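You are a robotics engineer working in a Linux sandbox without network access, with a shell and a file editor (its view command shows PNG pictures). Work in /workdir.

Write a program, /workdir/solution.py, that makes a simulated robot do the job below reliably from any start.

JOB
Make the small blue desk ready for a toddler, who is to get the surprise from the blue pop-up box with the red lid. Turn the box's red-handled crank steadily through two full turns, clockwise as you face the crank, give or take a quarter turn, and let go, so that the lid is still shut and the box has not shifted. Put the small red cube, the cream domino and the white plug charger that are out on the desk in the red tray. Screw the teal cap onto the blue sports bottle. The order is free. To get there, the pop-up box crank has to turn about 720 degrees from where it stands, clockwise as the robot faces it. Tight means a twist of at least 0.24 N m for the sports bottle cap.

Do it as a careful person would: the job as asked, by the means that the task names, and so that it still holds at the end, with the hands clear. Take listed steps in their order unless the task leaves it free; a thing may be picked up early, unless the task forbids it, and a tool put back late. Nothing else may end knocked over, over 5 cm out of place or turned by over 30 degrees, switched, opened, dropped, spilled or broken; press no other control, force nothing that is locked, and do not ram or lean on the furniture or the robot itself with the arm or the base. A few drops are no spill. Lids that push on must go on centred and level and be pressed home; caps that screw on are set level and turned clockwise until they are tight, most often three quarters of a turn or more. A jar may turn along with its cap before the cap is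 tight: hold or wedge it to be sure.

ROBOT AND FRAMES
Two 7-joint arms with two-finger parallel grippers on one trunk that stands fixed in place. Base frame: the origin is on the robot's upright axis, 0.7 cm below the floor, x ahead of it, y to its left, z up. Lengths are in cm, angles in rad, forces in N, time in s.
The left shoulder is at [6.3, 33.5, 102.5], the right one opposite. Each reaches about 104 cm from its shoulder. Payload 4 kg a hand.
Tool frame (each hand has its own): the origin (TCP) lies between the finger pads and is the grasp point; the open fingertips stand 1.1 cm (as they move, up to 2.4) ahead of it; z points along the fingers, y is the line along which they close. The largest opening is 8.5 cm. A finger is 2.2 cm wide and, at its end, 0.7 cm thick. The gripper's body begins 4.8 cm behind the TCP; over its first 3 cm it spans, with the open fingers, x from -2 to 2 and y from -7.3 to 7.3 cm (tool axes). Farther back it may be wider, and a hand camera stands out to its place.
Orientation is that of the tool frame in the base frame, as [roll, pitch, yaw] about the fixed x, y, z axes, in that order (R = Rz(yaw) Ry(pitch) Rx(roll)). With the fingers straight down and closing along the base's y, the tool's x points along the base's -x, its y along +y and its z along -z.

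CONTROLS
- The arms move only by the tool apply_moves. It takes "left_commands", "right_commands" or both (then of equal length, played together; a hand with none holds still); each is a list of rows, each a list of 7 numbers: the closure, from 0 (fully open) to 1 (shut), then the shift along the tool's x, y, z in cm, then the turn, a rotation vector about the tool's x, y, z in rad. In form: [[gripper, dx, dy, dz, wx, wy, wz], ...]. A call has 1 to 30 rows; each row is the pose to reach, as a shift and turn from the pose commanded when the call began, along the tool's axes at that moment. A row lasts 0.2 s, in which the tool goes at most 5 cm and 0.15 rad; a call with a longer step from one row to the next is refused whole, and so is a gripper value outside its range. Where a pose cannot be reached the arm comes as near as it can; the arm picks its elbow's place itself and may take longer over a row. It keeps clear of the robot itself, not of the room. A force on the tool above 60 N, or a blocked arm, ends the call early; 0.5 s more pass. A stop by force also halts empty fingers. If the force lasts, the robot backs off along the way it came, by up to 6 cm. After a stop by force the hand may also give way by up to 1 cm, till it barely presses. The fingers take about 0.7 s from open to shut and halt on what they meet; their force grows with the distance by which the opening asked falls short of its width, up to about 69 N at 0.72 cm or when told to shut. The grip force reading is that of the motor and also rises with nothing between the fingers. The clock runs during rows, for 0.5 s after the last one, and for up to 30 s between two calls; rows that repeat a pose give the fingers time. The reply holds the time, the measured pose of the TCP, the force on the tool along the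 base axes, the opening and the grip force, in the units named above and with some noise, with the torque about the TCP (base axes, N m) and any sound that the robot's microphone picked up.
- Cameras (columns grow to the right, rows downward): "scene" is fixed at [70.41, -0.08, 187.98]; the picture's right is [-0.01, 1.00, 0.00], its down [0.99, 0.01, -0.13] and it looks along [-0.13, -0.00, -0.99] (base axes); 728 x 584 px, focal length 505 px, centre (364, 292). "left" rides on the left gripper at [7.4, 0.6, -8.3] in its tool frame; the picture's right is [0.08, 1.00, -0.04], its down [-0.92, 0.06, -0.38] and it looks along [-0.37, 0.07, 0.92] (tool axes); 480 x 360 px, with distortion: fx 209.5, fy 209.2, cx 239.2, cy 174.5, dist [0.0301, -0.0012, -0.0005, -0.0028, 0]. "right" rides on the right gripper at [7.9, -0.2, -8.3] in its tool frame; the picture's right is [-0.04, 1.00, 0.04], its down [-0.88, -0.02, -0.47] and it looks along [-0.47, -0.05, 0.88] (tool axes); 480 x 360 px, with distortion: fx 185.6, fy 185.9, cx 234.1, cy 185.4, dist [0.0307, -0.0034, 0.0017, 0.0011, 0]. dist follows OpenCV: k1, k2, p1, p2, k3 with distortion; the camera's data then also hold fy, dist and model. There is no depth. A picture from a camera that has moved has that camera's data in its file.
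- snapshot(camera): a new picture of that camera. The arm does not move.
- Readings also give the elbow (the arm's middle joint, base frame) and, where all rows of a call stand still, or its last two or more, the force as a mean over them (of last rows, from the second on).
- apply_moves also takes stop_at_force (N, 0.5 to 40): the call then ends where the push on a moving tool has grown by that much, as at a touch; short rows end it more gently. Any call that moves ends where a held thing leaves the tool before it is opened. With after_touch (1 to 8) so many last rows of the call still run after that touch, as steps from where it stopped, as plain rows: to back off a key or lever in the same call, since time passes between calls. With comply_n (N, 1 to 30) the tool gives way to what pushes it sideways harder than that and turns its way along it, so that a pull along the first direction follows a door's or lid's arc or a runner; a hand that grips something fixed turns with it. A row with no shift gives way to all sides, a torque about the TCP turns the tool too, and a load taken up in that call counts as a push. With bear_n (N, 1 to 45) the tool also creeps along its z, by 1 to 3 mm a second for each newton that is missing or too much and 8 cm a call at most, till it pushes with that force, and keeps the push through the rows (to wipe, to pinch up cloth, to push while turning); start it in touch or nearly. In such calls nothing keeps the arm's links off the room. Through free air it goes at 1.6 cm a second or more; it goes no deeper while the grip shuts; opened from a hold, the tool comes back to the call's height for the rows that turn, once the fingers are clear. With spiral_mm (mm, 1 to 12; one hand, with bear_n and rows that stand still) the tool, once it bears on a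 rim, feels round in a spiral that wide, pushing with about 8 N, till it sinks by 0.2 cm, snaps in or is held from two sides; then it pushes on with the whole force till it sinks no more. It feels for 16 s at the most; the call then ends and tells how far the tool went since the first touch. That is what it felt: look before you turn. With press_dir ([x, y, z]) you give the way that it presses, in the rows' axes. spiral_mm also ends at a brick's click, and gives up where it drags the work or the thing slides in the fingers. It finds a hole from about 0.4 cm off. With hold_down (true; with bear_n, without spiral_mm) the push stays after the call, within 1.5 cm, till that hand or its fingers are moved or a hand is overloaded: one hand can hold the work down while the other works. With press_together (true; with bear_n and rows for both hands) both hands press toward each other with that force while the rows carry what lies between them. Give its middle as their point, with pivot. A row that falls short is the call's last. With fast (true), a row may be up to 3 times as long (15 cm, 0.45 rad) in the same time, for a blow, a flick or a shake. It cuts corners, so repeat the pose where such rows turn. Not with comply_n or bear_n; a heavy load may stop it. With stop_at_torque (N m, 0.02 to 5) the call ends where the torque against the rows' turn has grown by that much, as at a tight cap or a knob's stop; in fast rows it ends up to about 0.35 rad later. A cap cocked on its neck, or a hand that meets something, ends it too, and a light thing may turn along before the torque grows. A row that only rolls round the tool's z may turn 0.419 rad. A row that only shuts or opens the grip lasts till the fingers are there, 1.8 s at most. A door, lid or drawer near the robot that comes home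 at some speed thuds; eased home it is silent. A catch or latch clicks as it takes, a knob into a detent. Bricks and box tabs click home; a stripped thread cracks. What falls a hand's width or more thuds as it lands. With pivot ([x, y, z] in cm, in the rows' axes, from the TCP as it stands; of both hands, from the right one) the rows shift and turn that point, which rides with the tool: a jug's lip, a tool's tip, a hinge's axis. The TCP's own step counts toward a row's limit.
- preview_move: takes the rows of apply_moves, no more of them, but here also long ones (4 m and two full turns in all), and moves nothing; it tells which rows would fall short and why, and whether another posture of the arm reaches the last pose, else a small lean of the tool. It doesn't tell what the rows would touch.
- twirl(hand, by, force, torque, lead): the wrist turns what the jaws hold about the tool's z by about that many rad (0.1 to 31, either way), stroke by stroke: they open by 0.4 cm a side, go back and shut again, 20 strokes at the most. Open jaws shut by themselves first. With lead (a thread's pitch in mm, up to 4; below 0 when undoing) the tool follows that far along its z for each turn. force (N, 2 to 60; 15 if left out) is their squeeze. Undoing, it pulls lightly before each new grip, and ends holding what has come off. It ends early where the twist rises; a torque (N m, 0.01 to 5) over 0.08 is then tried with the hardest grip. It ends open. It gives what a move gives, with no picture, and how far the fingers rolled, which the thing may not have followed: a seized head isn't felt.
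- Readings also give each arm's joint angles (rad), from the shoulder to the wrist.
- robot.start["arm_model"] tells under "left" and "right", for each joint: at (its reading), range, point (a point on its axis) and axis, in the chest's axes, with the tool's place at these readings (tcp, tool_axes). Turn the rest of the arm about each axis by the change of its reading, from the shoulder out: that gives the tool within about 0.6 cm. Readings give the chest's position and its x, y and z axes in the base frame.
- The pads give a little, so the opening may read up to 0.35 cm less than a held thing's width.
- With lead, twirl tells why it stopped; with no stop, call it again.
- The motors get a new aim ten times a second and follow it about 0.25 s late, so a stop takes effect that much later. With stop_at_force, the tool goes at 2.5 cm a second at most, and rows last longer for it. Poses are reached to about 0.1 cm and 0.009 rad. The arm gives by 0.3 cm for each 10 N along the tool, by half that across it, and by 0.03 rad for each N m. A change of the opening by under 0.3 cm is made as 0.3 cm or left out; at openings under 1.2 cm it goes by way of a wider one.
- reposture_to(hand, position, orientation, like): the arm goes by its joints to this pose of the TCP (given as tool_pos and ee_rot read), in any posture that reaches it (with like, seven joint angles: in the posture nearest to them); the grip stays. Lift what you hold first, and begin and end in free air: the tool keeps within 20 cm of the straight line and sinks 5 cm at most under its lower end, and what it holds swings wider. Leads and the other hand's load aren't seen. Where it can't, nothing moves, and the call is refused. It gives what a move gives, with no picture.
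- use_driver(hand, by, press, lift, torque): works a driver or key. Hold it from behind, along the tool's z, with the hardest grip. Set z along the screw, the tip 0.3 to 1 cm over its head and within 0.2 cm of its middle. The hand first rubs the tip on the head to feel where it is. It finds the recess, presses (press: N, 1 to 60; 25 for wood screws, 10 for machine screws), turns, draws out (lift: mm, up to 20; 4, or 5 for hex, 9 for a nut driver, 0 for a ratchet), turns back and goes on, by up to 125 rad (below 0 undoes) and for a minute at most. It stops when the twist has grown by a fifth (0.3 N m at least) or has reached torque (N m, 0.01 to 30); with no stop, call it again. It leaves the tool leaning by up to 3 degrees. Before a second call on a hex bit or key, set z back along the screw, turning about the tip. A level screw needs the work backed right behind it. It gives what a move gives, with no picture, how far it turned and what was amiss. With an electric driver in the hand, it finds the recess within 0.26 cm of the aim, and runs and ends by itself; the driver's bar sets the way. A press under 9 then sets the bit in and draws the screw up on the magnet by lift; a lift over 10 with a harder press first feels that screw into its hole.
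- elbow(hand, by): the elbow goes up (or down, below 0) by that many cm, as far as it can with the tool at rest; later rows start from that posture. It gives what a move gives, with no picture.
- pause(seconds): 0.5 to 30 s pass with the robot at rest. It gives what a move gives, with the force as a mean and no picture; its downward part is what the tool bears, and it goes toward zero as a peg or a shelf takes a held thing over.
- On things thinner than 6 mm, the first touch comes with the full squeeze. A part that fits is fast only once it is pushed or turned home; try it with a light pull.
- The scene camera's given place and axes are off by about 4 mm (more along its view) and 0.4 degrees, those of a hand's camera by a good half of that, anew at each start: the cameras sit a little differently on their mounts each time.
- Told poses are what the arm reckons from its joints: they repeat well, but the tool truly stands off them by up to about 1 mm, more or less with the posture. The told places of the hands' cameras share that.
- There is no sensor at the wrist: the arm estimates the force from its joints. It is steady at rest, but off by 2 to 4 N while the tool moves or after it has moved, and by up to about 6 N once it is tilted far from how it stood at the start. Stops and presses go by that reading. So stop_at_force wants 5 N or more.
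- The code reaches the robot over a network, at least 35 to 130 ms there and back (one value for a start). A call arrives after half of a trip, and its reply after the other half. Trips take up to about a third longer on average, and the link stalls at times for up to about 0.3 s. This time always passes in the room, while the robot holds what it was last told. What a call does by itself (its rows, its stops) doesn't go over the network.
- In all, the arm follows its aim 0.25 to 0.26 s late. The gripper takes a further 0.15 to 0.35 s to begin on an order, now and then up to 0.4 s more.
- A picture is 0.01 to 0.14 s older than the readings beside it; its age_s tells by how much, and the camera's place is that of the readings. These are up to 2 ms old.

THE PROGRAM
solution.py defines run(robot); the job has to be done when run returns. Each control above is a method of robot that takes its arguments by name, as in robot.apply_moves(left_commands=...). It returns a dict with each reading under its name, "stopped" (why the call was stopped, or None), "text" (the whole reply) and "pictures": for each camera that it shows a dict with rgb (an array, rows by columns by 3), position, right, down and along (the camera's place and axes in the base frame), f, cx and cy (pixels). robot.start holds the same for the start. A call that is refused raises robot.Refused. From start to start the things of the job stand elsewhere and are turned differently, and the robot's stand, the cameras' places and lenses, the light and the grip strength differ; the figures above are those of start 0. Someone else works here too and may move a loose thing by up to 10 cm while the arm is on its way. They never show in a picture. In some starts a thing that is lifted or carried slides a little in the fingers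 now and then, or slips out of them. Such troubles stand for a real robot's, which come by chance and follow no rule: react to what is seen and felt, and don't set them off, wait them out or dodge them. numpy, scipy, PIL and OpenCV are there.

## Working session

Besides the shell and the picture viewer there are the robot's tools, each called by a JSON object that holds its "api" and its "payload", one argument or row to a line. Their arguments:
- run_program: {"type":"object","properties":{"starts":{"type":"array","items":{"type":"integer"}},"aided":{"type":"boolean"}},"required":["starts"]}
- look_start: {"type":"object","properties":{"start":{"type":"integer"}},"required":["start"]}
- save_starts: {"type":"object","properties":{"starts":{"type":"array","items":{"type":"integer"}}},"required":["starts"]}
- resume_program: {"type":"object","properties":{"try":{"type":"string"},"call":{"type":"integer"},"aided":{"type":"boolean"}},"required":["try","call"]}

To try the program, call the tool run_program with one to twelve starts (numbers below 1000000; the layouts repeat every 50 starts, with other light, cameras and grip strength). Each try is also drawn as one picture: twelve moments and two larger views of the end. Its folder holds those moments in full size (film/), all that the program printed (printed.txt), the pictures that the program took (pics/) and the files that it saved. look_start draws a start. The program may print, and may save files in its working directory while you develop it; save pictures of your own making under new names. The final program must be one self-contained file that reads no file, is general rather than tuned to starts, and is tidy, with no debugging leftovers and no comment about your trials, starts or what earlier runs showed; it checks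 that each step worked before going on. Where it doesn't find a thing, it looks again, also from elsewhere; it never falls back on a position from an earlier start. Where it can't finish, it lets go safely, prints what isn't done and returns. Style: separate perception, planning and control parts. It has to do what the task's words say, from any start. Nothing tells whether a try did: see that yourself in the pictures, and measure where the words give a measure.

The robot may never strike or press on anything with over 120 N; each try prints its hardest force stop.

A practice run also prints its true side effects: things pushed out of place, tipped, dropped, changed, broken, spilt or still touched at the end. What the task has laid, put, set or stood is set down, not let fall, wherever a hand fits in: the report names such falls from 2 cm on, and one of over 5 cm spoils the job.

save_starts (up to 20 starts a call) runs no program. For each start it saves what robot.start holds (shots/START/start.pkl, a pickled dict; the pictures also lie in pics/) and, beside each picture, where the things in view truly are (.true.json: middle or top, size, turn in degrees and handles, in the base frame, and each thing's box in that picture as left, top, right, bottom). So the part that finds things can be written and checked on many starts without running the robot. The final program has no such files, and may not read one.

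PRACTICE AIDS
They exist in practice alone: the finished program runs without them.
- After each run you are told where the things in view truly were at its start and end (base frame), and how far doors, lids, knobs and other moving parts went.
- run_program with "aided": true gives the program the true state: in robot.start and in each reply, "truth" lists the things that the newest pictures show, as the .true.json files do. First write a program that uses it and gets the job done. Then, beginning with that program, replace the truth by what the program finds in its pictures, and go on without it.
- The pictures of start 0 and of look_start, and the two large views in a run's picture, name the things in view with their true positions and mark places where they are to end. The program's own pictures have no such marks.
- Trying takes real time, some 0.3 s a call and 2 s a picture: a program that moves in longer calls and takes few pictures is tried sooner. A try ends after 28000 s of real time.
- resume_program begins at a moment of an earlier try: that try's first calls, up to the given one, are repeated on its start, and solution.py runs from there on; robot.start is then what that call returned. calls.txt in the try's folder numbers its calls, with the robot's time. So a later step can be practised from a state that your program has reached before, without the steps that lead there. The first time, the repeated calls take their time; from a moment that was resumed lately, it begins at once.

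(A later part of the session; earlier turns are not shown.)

```bash
cd /workdir && cat dev/wrap.py && cat dev/build.py dev/sum.sh dev/ed.py && wc -l src/*
```

```text
# ---- development wrapper ----
import json as _json, pickle as _pickle, time as _time, traceback as _tb, sys as _sys
np.set_printoptions(precision=2,suppress=True,linewidth=200)
_T={}; _W={}; _LOG=[None]; _N=[0]
def log(*a): print(*a,file=_LOG[0],flush=True)
@@OFF@@
def _state(n):
    t=_T.get(n)
    if not t: return '-'
    return f"{t['centre']} y{t.get('yaw')} t{t.get('tilt')} z{t.get('foot_top_z',[0])[0]}" if 'now' not in t else f"{t['centre']} now {t['now']}"
class _Spy:
    def __init__(s,r):
        s.r=r; s.Refused=r.Refused; s.start=r.start
        if len(s.start.get('pictures',{}))<3 or 'left_tool_pos' not in s.start:
            s.start=dict(r.pause(seconds=.5)); s.start['pictures']={c:r.snapshot(camera=c)['pictures'][c] for c in ('scene','left','right')}
        s.note(s.start)
    def note(s,rep):
        for t in rep.get('truth') or []:
            n=t['name']+('_top' if 'top' in t else ''); _T[n]=t; o=_W.setdefault(n,t)
            held=any(rep.get(h+'_grasp_force',0)>20 and rep[h+'_gripper_width']>.5 and apart(rep[h+'_tool_pos'],t['centre'])<3.5 for h in SIDES)
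            if np.linalg.norm(np.subtract(o['centre'],t['centre']))>.19:
                if not held and not n.endswith('_top') and 'crank' not in n: log('@',_N[0],n,'moved',np.subtract(t['centre'],o['centre']),'tilt',t.get('tilt'))
                _W[n]=t
    def __getattr__(s,n):
        def f(**k):
            who='<'.join(x.name for x in _tb.extract_stack()[::-1][1:7] if x.name not in('act','play','g','<genexpr>','picture','work_through','attempt'))[:44]
            _N[0]+=1
            try: rep=getattr(s.r,n)(**k)
            except s.Refused as e: log('   ',_N[0],n,'REFUSED',e); raise
            s.note(rep)
            if n=='preview_move':
                if 'fall short' in rep['text']: log('   ',_N[0],'preview',rep['text'][:200])
            elif n=='snapshot': log('   ',_N[0],'snap',k['camera'],who)
            else:
                h=k.get('hand') or ('left' if 'left_commands' in k else 'right')
                log('   ',_N[0],h[0].upper(),who,'t',rep['clock'],rep[h+'_tool_pos'],'F',rep[h+'_wrist_force'],'Tz',rep['right_ft_torque'][2],rep['left_ft_torque'][2],'w',rep[h+'_gripper_width'],rep[h+'_grasp_force'],('J '+f1(rep[h+'_joint angles'])+' E %d'%rep[h+'_elbow'][2]) if 'travel' in who or 'repos' in who else '',('STOP '+rep['stopped'][8:70].replace('the force on the tool changed','F')) if rep['stopped'] else '',*['SOUND %s'%rep[x] for x in rep if ('sound' in x or 'hear' in x or 'micro' in x) and rep[x]])
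            return rep
        return f
def _hook(cls,name,after):
    f=getattr(cls,name)
    def g(self,*a,**k):
        t=_time.process_time()
        try: r=f(self,*a,**k)
        except Setback as e: log('!!',_N[0],name,e); raise
        try:
            m=after(self,r,*a)
            if m is not None: log('#',_N[0],name,'%.1fs'%(_time.process_time()-t),m)
        except Exception as e: log('#',_N[0],name,'(no truth)')
        return r
    setattr(cls,name,g)
def _err(s,*keys): return '|'.join(x for x in errors(s.station.world,_T).split('|') if x[:3] in keys)
def _lr(s,r,*a):
    _pickle.dump(_plain(s.world),open('world%03d.pkl'%_N[0],'wb')); _json.dump(_T,open('truth%03d.json'%_N[0],'w'))
    return errors(s.world,_T) if _T else f'{list(s.world.items)} tray {s.world.tray is not None} bottle {s.world.bottle is not None} cap {s.world.cap is not None} capped {s.world.is_capped}'
def _plain(x):
    import dataclasses
    if dataclasses.is_dataclass(x): return ('@',type(x).__name__,{f.name:_plain(getattr(x,f.name)) for f in dataclasses.fields(x)})
    if isinstance(x,dict): return {k:_plain(v) for k,v in x.items()}
    if isinstance(x,list): return [_plain(v) for v in x]
    return x
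def _tl(p): return 'az %d tilt %d'%(p.azimuth/DEG,np.arccos(min(1,-p.axes[2,2]))/DEG)
_hook(Station,'look_round',_lr)
_hook(Stowing,'_follow',lambda s,r,*a:_err(s,s.name[:3]))
_hook(Stowing,'_touch_desk',lambda s,r,*a:_err(s,'lev'))
_hook(Stowing,'_find_tray',lambda s,r,*a:f1((r.outer.foot-_T['domino tray']['centre'])[:2]))
_hook(Stowing,'_pick',lambda s,r,*a:f'{s.name} {r.side} {_tl(r.pose)} w {r.width} of {r.opening:.1f}')
_hook(Stowing,'_set_down',lambda s,r,*a:_err(s,s.name[:3])+' '+_state(NAMES[s.name]))
_cb=lambda s,r,*a:'cap '+_state('sports bottle cap')+' bot '+_state('sports bottle')
_hook(Capping,'_reach_round_bottle',lambda s,r,*a:_err(s,'bot')+' '+_tl(a[1]))
_hook(Capping,'_carry_bottle',_cb)
_hook(Capping,'_pick_cap',lambda s,r,*a:_err(s,'cap')+' '+_tl(a[0].pose))
_hook(Capping,'_aim_cap',lambda s,r,*a:_err(s,'bot')+' held '+str(s.held)+' true '+str(a[0].pose.to_tool(tcap(_T['sports bottle cap']).foot))+' miss '+str(r.to_base(a[0].pose.to_tool(tcap(_T['sports bottle cap']).foot))-at_height(_T['sports bottle']['centre'],_T['sports bottle']['foot_top_z'][1]+1))+' tilt %s'%_T['sports bottle cap']['tilt'])
_hook(Capping,'_engage',lambda s,r,*a:str(r)+' '+_cb(s,r))
_hook(Capping,'_stroke',lambda s,r,*a:'%d %s '%(r[0]/DEG,r[1])+('rel %d '%((_T['sports bottle cap']['yaw']-_T['sports bottle']['yaw'])%360)+_cb(s,r) if _T else ''))
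_hook(Winding,'_measure_box',lambda s,r,*a:'turned %d '%(s.turned/DEG)+(_err(s,'hdl')+' crank %s lid '%_T['pop-up box crank']['now']+_state('pop-up box lid') if _T else f1(s.station.world.box.lid_top)))
for _c in (Stowing,Capping,Winding): _hook(_c,'attempt',lambda s,r:str(s))
_wt=work_through
def work_through(station,tasks,**k):
    log('offsets',station.camera_offsets); _pickle.dump(station.camera_offsets,open('offsets.pkl','wb'))
    _wt(station,[t for t,c in zip(tasks,'dhucw') if c in ONLY],**k)
_run=run
def run(robot):
    _LOG[0]=open('log.txt','w')
    try: _run(_Spy(robot))
    except Exception: log(_tb.format_exc()); raise
import sys,os
parts=[open('/workdir/src/'+f).read().strip() for f in sorted(os.listdir('/workdir/src')) if f.endswith('.py')]
s='\n\n\n'.join(parts)+'\n'
if len(sys.argv)>1:
    o=open('/workdir/dev/off.py').read()
    s+=open('/workdir/dev/wrap.py').read().replace('@@OFF@@',o[o.index('def tcap'):o.index('def draw')])+'ONLY=%r\n'%sys.argv[1]
    for f in sys.argv[2:]: s+=open(f).read()
open('/workdir/solution.py','w').write(s); compile(s,'solution.py','exec')
#!/bin/bash
# usage: sum.sh run-glob [pattern]
for R in /workdir/runs/$1; do echo "== $R"; grep -E "${2:-^(#|!!|@|Trace)|preview|SOUND|REFUSED|left the|Error}" $R/log.txt | cut -c1-200 | awk '(!/look_round/ || n++<1) && !(/^!!/ && !/attempt|look/) && !/_stroke.*False/ && !/^#.*attempt/ && (!/preview/ || $1>p+8 || !(p=$1)) {print; if(/preview/) p=$1}' | sed -E 's/ [0-9]+\.[0-9]s / /'; done
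class F:
    def __init__(s,k):
        import glob; s.p=glob.glob('/workdir/src/'+k+'_*.py')[0] if len(k)==1 else k; s.s=open(s.p).read()
    def r(s,a,b):
        assert s.s.count(a)==1,(s.s.count(a),a); s.s=s.s.replace(a,b); open(s.p,'w').write(s.s)
    def span(s,a,b,new):
        assert s.s.count(a)==1,(s.s.count(a),a); i=s.s.index(a); j=s.s.index(b,i+1) if b else len(s.s); s.s=s.s[:i]+new+s.s[j:]; open(s.p,'w').write(s.s)
   421 src/a_geometry.py
   623 src/b_perception.py
   572 src/c_planning.py
   155 src/d_control.py
   583 src/e_job.py
  2354 total
```

```bash
cd /workdir && cat src/e_job.py
```

```text
# =============================================================================
# The job
# =============================================================================

class Station:
    """The robot at the desk: what it knows, how it looks about and how its hands get around."""

    def __init__(self, robot):
        self.link = Link(robot)
        self.arms = {side: Arm(self.link, side) for side in SIDES}
        pictures = robot.start["pictures"]
        self.camera_offsets = {side: camera_offset(View(pictures[side]), arm.pose)
                               for side, arm in self.arms.items()}
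        middle = rough_desk_middle(View(pictures["scene"]))
        self.rest_poses = {side: rest_pose(side, middle) for side in SIDES}
        self.world = None
        self.is_level_felt = False

    def view(self, camera):
        left, right = (arm.balls() for arm in self.arms.values())
        view = View(self.link.picture(camera), left.joined(right))
        if camera in self.arms:
            view.eye = view.eye + self.arms[camera].pose.axes @ self.camera_offsets[camera]
        if self.world is not None:
            view.desk_outline = self.world.outline()
        return view

    def look_round(self, more_views=()):
        """Survey the desk with both hands at rest."""
        views = [self.view(camera) for camera in ("scene", *SIDES)]
        world = survey(views + list(more_views), self.world)
        if world is None:
            raise Setback("the pop-up box isn't to be seen")
        self.world = world

    def look_from_elsewhere(self):
        """Survey the desk with further views from other places."""
        views = []
        if self.world is None:
            for side, arm in self.arms.items():
                arm.move(self.rest_poses[side].shifted((0, -14 * SIDES[side], 0)))
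                views.append(self.view(side))
                arm.move(self.rest_poses[side])
        else:
            for side, pose in lookout_poses(self.world):
                self.rest(self.arms[other_side(side)])
                self.travel(self.arms[side], pose)
                views.append(self.view(side))
            self.rest(*self.arms.values())
        self.look_round(views)

    def obstacles(self, arm, *but):
        return self.world.obstacles(*but) + [self.world.desk, self.arms[other_side(arm.side)].balls()]

    def _try_travel(self, arm, goal, but, low):
        margin, lift_cost, step = (1.2, 4.0, 2.5) if low else (2.5, 0.0, 3.5)
        ways = routes(arm.side, arm.pose, goal, arm.hand, self.obstacles(arm, *but),
                      self.world.desk, margin, lift_cost)
        way = next(filter(arm.can_follow, islice(ways, 8)), None)
        if way is not None:
            arm.move(*way, step=step)
        return way is not None

    def travel(self, arm, goal, *but, low=False):
        """Take a hand to goal, clear of everything but the things named; low keeps a load near the desk.

        An empty hand that can't get there in its posture takes a new one in front of the desk.
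        """
        if self._try_travel(arm, goal, but, low):
            return
        if arm.load is None:
            out, ready = (ready_pose(arm.side, pose, self.world.desk) for pose in (arm.pose, goal))
            if self._try_travel(arm, out, but, low):
                arm.reposture(ready)
                if self._try_travel(arm, goal, but, low):
                    return
        raise Setback(f"there is no clear way for the {arm.side} hand")

    def rest(self, *arms):
        """Take empty hands out of the way."""
        for arm in arms:
            pose = self.rest_poses[arm.side]
            if self.world is not None and np.linalg.norm(arm.pose.p - pose.p) > 2:
                way_out = escape(arm.side, arm.pose, arm.hand, self.obstacles(arm))
                if way_out is not None:
                    arm.move(way_out, step=1.5)
                self.travel(arm, pose)
            if self.world is None or arm.is_twisted():
                arm.reposture(pose)
            arm.open_to(FULL_OPENING)

    @contextmanager
    def carrying(self, arm, solid, *names):
        """The gripped thing is part of the hand for now; after a setback it is put back."""
        taken_at = arm.pose
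        arm.carry(solid)
        try:
            yield
        except Setback:
            if arm.load is not None:
                self.put_back(arm, taken_at, names)
            raise

    def put_back(self, arm, pose, names):
        if apart(arm.pose.p, pose.p) > 1:
            arm.move(arm.pose.raised(2), step=1.0)
            self.travel(arm, pose.raised(2), *names, low=True)
        arm.feel(pose)
        arm.open_to(min(arm.opening + 1.5, FULL_OPENING))


class Stowing:
    """Put one small thing in the tray."""

    def __init__(self, station, name):
        self.station, self.name = station, name
        self.attempts = 0

    def __str__(self):
        return f"putting the {self.name} in the tray"

    def is_done(self):
        world = self.station.world
        return self.is_in_sight() and world.tray.holds(world.items[self.name])

    def is_in_sight(self):
        world = self.station.world
        return self.name in world.items and world.tray is not None

    def attempt(self):
        station, world = self.station, self.station.world
        grasp, find_spots = self._approach()
        arm = station.arms[grasp.side]
        grasp = self._pick(arm, grasp)
        with station.carrying(arm, world.items[self.name].whole, self.name):
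            arm.move(arm.pose.raised(3), step=1.0)
            self._set_down(arm, grasp, find_spots)
        arm.move(arm.pose.raised(5), step=1.5)

    def _plan(self):
        """A grasp and where it takes the item: to the tray or, failing that, to a handier place."""
        world = self.station.world
        item = world.items[self.name]
        for find_spots in (self._tray_spots, desk_spots):
            grasps = plan_transfer(world, item, find_spots(world, item), SIDES)
            if grasps:
                return grasps[(self.attempts // 2) % len(grasps)], find_spots
        raise Setback(f"no hand can take the {self.name}")

    def _approach(self):
        """Bring a hand over the item, planning anew until a close look bears the plan out."""
        station, world = self.station, self.station.world
        for _ in range(3):
            grasp, find_spots = self._plan()
            arm, item = station.arms[grasp.side], world.items[self.name]
            station.rest(station.arms[other_side(grasp.side)])
            arm.open_to(grasp.opening)
            station.travel(arm, grasp.above)
            area = Solid(item.body.foot, (10, 10, 0))
            seen = find_items([station.view(arm.side)], world, area, ITEM_NAMES).get(self.name)
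            if seen is None:
                break
            world.items[self.name] = seen = seen.aligned_with(item)
            if np.linalg.norm(seen.whole.corners() - item.whole.corners(), axis=1).max() < 0.8:
                return grasp._replace(pose=moved_with(grasp.pose, item.body, seen.body)), find_spots
        raise Setback(f"the {self.name} isn't where it was")

    def _tray_spots(self, world, item):
        waiting = [each for each in world.items.values() if not world.tray.holds(each)]
        return tray_spots(world, item, is_last=len(waiting) < 2)

    def _follow(self, arm, pose):
        """Look at the item from close by and return the grasp pose for where it now lies."""
        world = self.station.world
        item = world.items[self.name]
        seen = follow_item([self.station.view(arm.side)], world, item)
        if seen is None:
            raise Setback(f"the {self.name} isn't where it was")
        world.items[self.name] = seen
        return moved_with(pose, item.body, seen.body)

    def _pick(self, arm, grasp):
        station, pose = self.station, grasp.pose
        near = station.world.items[self.name].body.size[2] + 1.5
        arm.move(pose.shifted(-near * pose.axes[:, 2]), step=2.0)
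        pose = self._follow(arm, pose)
        arm.settle(pose.shifted(-near * pose.axes[:, 2]))
        if station.world.items[self.name].body.size[2] < THIN:
            pose = self._touch_desk(arm, pose)
        elif arm.feel(pose) and np.linalg.norm(arm.pose.p - pose.p) > 0.5:
            raise Setback(f"the fingers met something beside the {self.name}")
        if not arm.grip(grasp.width, 0.7):
            arm.open_to(grasp.opening)
            raise Setback(f"the fingers didn't close on the {self.name}")
        return grasp._replace(pose=arm.pose, width=arm.opening)

    def _touch_desk(self, arm, pose):
        """Feel for the desk beside a flat item, and hold the fingertips just over it."""
        world = self.station.world
        arm.settle(pose.raised(1.3))
        if not arm.feel(pose.raised(-2.0), step=0.3):
            raise Setback("the fingers didn't find the desk")
        error = lowest_tip(arm.pose, arm.opening) - world.level
        if abs(error) > (0.4 if self.station.is_level_felt else 1.3):
            self.station.is_level_felt = False
            raise Setback(f"the fingers met something beside the {self.name}")
        world.raise_level(error)
        self.station.is_level_felt = True
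        arm.settle(pose.raised(error))
        return pose.raised(error)

    def _set_down(self, arm, grasp, find_spots):
        station, world = self.station, self.station.world
        item = world.items[self.name]
        for _ in range(4):
            options = set_down_poses(world, item, grasp, find_spots(world, item), 1)
            if not options:
                raise Setback(f"there is no place for the {self.name}")
            pose, spot = options[0][1]
            station.travel(arm, pose.raised(3.2), self.name, low=True)
            before = world.tray.outer
            world.tray = self._find_tray(arm)
            if apart(before.foot, world.tray.outer.foot) < 1.5:
                break
        else:
            raise Setback("the tray doesn't stay in its place")
        if find_spots is not desk_spots:
            pose = moved_with(pose, before, world.tray.outer)
            spot = Solid(world.tray.outer.to_base(before.to_own(spot.foot)), spot.size, spot.yaw)
        arm.settle(pose.raised(2.6))
        if arm.feel(pose.raised(-0.15), step=0.4) and arm.pose.p[2] > pose.p[2] + 1.0:
            raise Setback(f"the {self.name} met something on its way down")
        arm.open_to(release_opening(grasp.width))
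        world.items[self.name] = item.lying_as(spot)

    def _find_tray(self, arm):
        """The tray as the hand sees it; the other cameras help if it isn't where it was."""
        station, world = self.station, self.station.world
        views = [station.view(arm.side)]
        tray = fit_tray(views, world, world.tray.outer, 1.0, 0.1)
        if tray is None:
            tray = find_tray(views + [station.view("scene"), station.view(other_side(arm.side))], world)
        if tray is None:
            raise Setback("the tray isn't to be seen")
        return tray


class Capping:
    """Screw the cap onto the bottle: one hand holds the bottle and the other turns the cap.

    A bottle that only one hand reaches is brought nearer and put back afterwards.
    """
    TIGHT_TWIST = 1.0
    MOST_TURN = 900 * DEG

    def __init__(self, station):
        self.station = station
        self.attempts = 0
        self.turned = 0.0
        self.is_tight = False
        self.bottle_home = None

    def __str__(self):
        return "putting the bottle back" if self.is_tight else "screwing the cap onto the bottle"

    def is_done(self):
        return self.is_tight and self.station.world.is_capped and self.bottle_home is None

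    def is_in_sight(self):
        return self.station.world.bottle is not None and self.station.world.cap is not None

    def attempt(self):
        station, world = self.station, self.station.world
        if not world.is_capped:
            self.turned, self.is_tight = 0.0, False
        side = min(SIDES, key=lambda each: apart(world.bottle.foot, shoulder(each)) + 12 * SIDES[each])
        arm, holder = station.arms[side], station.arms[other_side(side)]
        if not self.is_tight:
            self._bring_within_reach(arm)
            with self._holding_bottle(holder) as azimuths:
                if not world.is_capped:
                    self._set_cap(arm)
                self._screw(arm, holder, azimuths)
            station.rest(holder)
        if self.bottle_home is not None:
            self._carry_bottle(arm, self.bottle_home)
            self.bottle_home = None

    def _bring_within_reach(self, arm):
        world = self.station.world
        place = capping_place(world, arm.side)
        if place is None:
            raise Setback("there is no place where both hands reach the bottle")
        if apart(place, world.bottle.foot) > 1:
            self._carry_bottle(arm, place)

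    def _reach_round_bottle(self, arm, pose):
        """Look at the bottle from the side and put the open fingers round it."""
        station, world = self.station, self.station.world
        arm.open_to(FULL_OPENING)
        station.travel(arm, backed_off(pose, 9))
        seen = fit_bottle([station.view(arm.side)], world.bottle, (0.5, 0.5, 0.001, 0.001), 1.0,
                          [world.box.body] + (world.cap.solids() if world.is_capped else []))
        if seen is None:
            raise Setback("the bottle isn't where it was")
        pose, world.bottle = pose.shifted(seen.mouth - world.bottle.mouth), seen
        arm.settle(backed_off(pose, 6))
        arm.move(pose, step=0.7)

    def _carry_bottle(self, arm, place):
        """Take the bottle by its top and carry it just over the desk."""
        station, world = self.station, self.station.world
        top = world.cap.wall if world.is_capped else world.bottle.neck
        carries = bottle_carries(world, arm.side, world.bottle, place, top.middle[2] - world.level)
        if not carries:
            raise Setback("there is no clear way for the bottle")
        start, end = carries[0]
        self._reach_round_bottle(arm, start)
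        if self.bottle_home is None:
            self.bottle_home = world.bottle.foot
        try:
            if not arm.grip(top.size[0], 0.7):
                raise Setback("the fingers didn't close on the bottle")
            arm.carry(top)
            arm.move(arm.pose.raised(0.6), step=0.3)
            arm.move(end.raised(0.6), step=1.0)
        finally:
            if arm.load is not None:
                arm.feel(Pose(at_height(arm.pose.p, end.p[2]), end.axes), step=0.2)
            arm.open_to(FULL_OPENING)
            world.stand_bottle(world.bottle.standing_at(arm.pose.p))
            arm.move(backed_off(arm.pose, 7), step=1.0)

    @contextmanager
    def _holding_bottle(self, holder):
        """Hold the bottle's body; gives the azimuths at which the other hand has room."""
        world = self.station.world
        holds = bottle_holds(world, holder.side, world.bottle, world.cap)
        if not holds:
            raise Setback("the second hand doesn't reach the bottle")
        pose, azimuths = holds[0]
        self._reach_round_bottle(holder, pose)
        try:
            if not holder.grip(world.bottle.body.size[0], 0.7):
                raise Setback("the fingers didn't close on the bottle")
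            yield azimuths
        finally:
            holder.open_to(FULL_OPENING)
            holder.move(backed_off(holder.pose, 9), step=1.0)

    def _capping_poses(self, arm, grip):
        world = self.station.world
        return capping_poses(arm.side, grip, world.cap, world.bottle, self.station.obstacles(arm, "cap", "bottle"))

    def _pick_cap(self, arm):
        station, world = self.station, self.station.world
        grasp = next((each for each in cap_grasps(world, arm.side)
                      if self._capping_poses(arm, each.pose)), None)
        if grasp is None:
            raise Setback("the hand can't take the cap")
        arm.open_to(FULL_OPENING)
        station.travel(arm, grasp.above)
        seen = fit_cap([station.view(arm.side)], world.cap, (0.7, 0.7, 0.05, 0.1, 0.1), 0.9, tall_things(world))
        if seen is None:
            raise Setback("the cap isn't where it was")
        shift, world.cap = at_height(seen.foot - world.cap.foot, 0), seen
        arm.settle(grasp.above.shifted(shift))
        if arm.feel(grasp.pose.shifted(shift)) and arm.pose.p[2] > grasp.pose.p[2] + 0.5:
            raise Setback("the fingers met something beside the cap")
        if not arm.grip(seen.width, 0.5):
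            arm.open_to(FULL_OPENING)
            raise Setback("the fingers didn't close on the cap")

    def _set_cap(self, arm):
        """Fetch the cap and set it level on the neck."""
        station, world = self.station, self.station.world
        self._pick_cap(arm)
        grip = arm.pose
        with station.carrying(arm, world.cap.solids()[0], "cap"):
            poses = self._capping_poses(arm, grip)
            if not poses:
                raise Setback("the hand can't bring the cap to the bottle")
            arm.move(grip.raised(4), step=1.0)
            if not any(self._engage(arm, self._aim_cap(arm, grip, poses[0])) for _ in range(2)):
                raise Setback("the cap's thread didn't catch")
            arm.open_to(FULL_OPENING)
        world.cap = world.cap.seated_on(world.bottle)
        arm.move(backed_off(arm.pose, 7).raised(1), step=1.0)

    def _engage(self, arm, over):
        """Lower the cap from 1 cm over the mouth, circling a little so that the thread finds its start.

        After a first turn a light pull tells whether it has; if not, the cap is lifted off again.
        """
        world = self.station.world
        seated = over.raised(-1 - Cap.SEAT_DEPTH * world.cap.width)
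        arm.move(over.raised(0.5), step=1.5)
        arm.settle(over)
        arm.feel(seated.raised(0.6), force=6.0, step=0.25)
        if arm.pose.p[2] < seated.p[2] + 1.0:
            arm.feel(*helix(seated.raised(0.6), 0.25, 1.2), force=10.0)
            rested = Pose(at_height(seated.p, arm.pose.p[2]), seated.axes)
            turn = [rested.swung(world.bottle.mouth, -angle) for angle in np.linspace(0, FIRST_TURN, 12)]
            arm.play([pose.raised(-0.3) for pose in turn])
            arm.feel(turn[-1].raised(1.0), force=10.0, step=0.25)
            if arm.pose.p[2] < rested.p[2] + 0.6:
                arm.feel(turn[-1])
                self.turned = FIRST_TURN
                return True
        arm.move(Pose(at_height(arm.pose.p, over.p[2] + 0.5), arm.pose.axes), step=0.5)
        return False

    def _aim_cap(self, arm, grip, over):
        """The pose that holds the cap 1 cm over the mouth; one camera measures both."""
        station, world = self.station, self.station.world
        views, feet = [], []
        for pose in neck_views(over):
            station.travel(arm, pose, "cap")
            views.append(station.view(arm.side))
            expected = Cap(arm.pose.to_base(grip.to_tool(world.cap.foot) * (1, 0, 1)), world.cap.width,
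                           world.cap.yaw + arm.pose.azimuth - grip.azimuth)
            seen = fit_cap(views[-1:], expected, (0.4, 0.4, 0.1, 0.02, 0.1), 0.6)
            if seen is not None:
                feet.append(arm.pose.to_tool(seen.foot))
            for part in ((seen or expected).wall, (seen or expected).spout):
                views[-1].paint(views[-1].clear, part.grown(0.2).corners(), 0)
        bottle = fit_neck(views, world.bottle, [])
        if bottle is None or not feet:
            raise Setback("the neck and the cap aren't both to be seen")
        world.bottle, held = bottle, feet[-1] * (1, 0, 1)
        self.held = held
        return over.shifted(bottle.mouth + UP - over.to_base(held))

    def _screw(self, arm, holder, azimuths):
        """Turn the cap clockwise, stroke by stroke, until it has twice refused to turn on."""
        station = self.station
        centre = station.world.cap.seated_on(station.world.bottle).wall.middle
        first = side_grip(centre, azimuths[0])
        station.travel(arm, backed_off(first, 7))
        refusals = 0
        try:
            while refusals < 2:
                if self.turned > self.MOST_TURN:
                    raise Setback("the cap turns without getting tight")
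                arm.settle(first, step=1.0)
                if not arm.grip(station.world.cap.width, 0.5):
                    raise Setback("the fingers didn't close on the cap")
                turned, is_stuck = self._stroke(arm, holder, centre, azimuths[0] - azimuths[-1])
                self.turned += turned
                refusals = refusals + 1 if is_stuck else 0
                arm.open_to(FULL_OPENING)
        finally:
            arm.open_to(FULL_OPENING)
            arm.move(backed_off(arm.pose, 8), step=1.0)
        self.is_tight = True

    def _stroke(self, arm, holder, centre, angle):
        """One stroke; returns how far the hand turned and whether the twist stopped it."""
        start, calm = arm.aim, twist_between(arm, holder)
        for done in np.arange(5 * DEG, angle + DEG, 5 * DEG):
            pose = start.swung(centre, -done).raised(-0.2)
            arm.play([pose] * 3)
            if twist_between(arm, holder) - calm > self.TIGHT_TWIST:
                arm.play([pose.swung(centre, 3 * DEG)] * 2)
                return done, True
        return angle, False


class Winding:
    """Turn the crank twice while the other hand keeps the box in its place."""
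    GOAL, TOLERANCE = 720 * DEG, 25 * DEG
    LONGEST_RUN = 280 * DEG
    LID_FORCE = 18.0

    def __init__(self, station):
        self.station = station
        self.attempts = 0
        self.first_angle = station.world.box.crank
        self.turned = self.pushed = 0.0

    def __str__(self):
        return f"turning the crank twice (it has turned {self.turned / DEG:.0f} degrees)"

    def is_done(self):
        self._count(self.station.world.box.crank)
        return self.turned > self.GOAL - 2 * self.TOLERANCE

    def is_in_sight(self):
        return True

    def _count(self, angle):
        """The crank stands at angle, somewhere on the way that it was last pushed."""
        middle = self.turned + self.pushed / 2
        self.turned, self.pushed = middle + wrap(angle - self.first_angle - middle), 0.0

    def attempt(self):
        station, world = self.station, self.station.world
        plans = plan_cranking(world)
        if not plans:
            raise Setback("no hand reaches the crank")
        cranking, press = plans[(self.attempts // 2) % len(plans)]
        arm, holder = station.arms[cranking.side], station.arms[other_side(cranking.side)]
        for each in (arm, holder):
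            each.open_to(0.0)
        station.travel(holder, lid_press(world.box, *press).raised(5))
        station.travel(arm, cranking.lookout(world.box))
        self._measure_box([station.view(side) for side in SIDES], 0.5)
        if not holder.feel(lid_press(world.box, *press).raised(-1.5), force=6.0):
            raise Setback("the hand didn't find the lid")
        holder.press_down(self.LID_FORCE)
        try:
            for _ in range(8):
                self._measure_box([station.view(arm.side)], 0.1)
                if self.turned > self.GOAL - self.TOLERANCE:
                    break
                left = self.GOAL - self.turned
                self._push(arm, cranking, left / np.ceil(left / self.LONGEST_RUN))
        finally:
            holder.move(holder.pose.raised(5), step=1.0)

    def _measure_box(self, views, doubt):
        world = self.station.world
        crank = find_crank(views, world.box)
        if crank is None:
            raise Setback("the crank's handle isn't to be seen")
        box, support, _ = fit_box(views, replace(world.box, crank=crank),
                                  np.r_[np.multiply((1, 1, 1, 0.4, 0.04), doubt), 0.2], 0.8)
        if support < 0.5:
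            raise Setback("the box isn't where it was")
        world.box = box
        self._count(box.crank)

    def _push(self, arm, cranking, angle):
        """Go in behind the handle, push it on by angle at an even pace and come out again."""
        box = self.station.world.box
        behind = box.crank - 30 * DEG
        arm.settle(cranking.entry(box))
        if arm.feel(cranking.pose(box, behind), force=6.0):
            raise Setback("the fingers met the crank on their way in")
        self.pushed = angle
        arm.move(*(cranking.pose(box, each) for each in np.arange(behind, box.crank + angle, 5.2 * DEG)))
        box = replace(box, crank=box.crank + angle)
        arm.move(cranking.pose(box, box.crank - 15 * DEG), cranking.lap(box)[0], cranking.entry(box), step=1.0)
        arm.move(cranking.lookout(box))


def work_through(station, tasks, most_attempts=6):
    """Attempt the open tasks, looking at the desk anew after each attempt."""
    while True:
        waiting = [task for task in tasks if not task.is_done() and task.attempts < most_attempts]
        if not waiting:
            return
        task = min(waiting, key=lambda each: each.attempts // 3)
        try:
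            if not task.is_in_sight():
                station.look_from_elsewhere()
            if not task.is_in_sight():
                task.attempts += 2
                raise Setback("not all that it needs is to be seen")
            if not task.is_done():
                task.attempt()
        except Setback as setback:
            print(f"Setback in {task}: {setback}.")
        task.attempts += 1
        station.rest(*station.arms.values())
        station.look_round()


def run(robot):
    station = Station(robot)
    tasks = None
    try:
        station.rest(*station.arms.values())
        try:
            station.look_round()
        except Setback:
            station.look_from_elsewhere()
        tasks = [Stowing(station, name) for name in ITEM_NAMES] + [Capping(station), Winding(station)]
        work_through(station, tasks)
    except Setback as setback:
        print(f"Stopped: {setback}.")
    undone = ["the whole job"] if tasks is None else [str(task) for task in tasks if not task.is_done()]
    print(f"Not done: {'; '.join(undone)}." if undone else "The desk is ready.")
```

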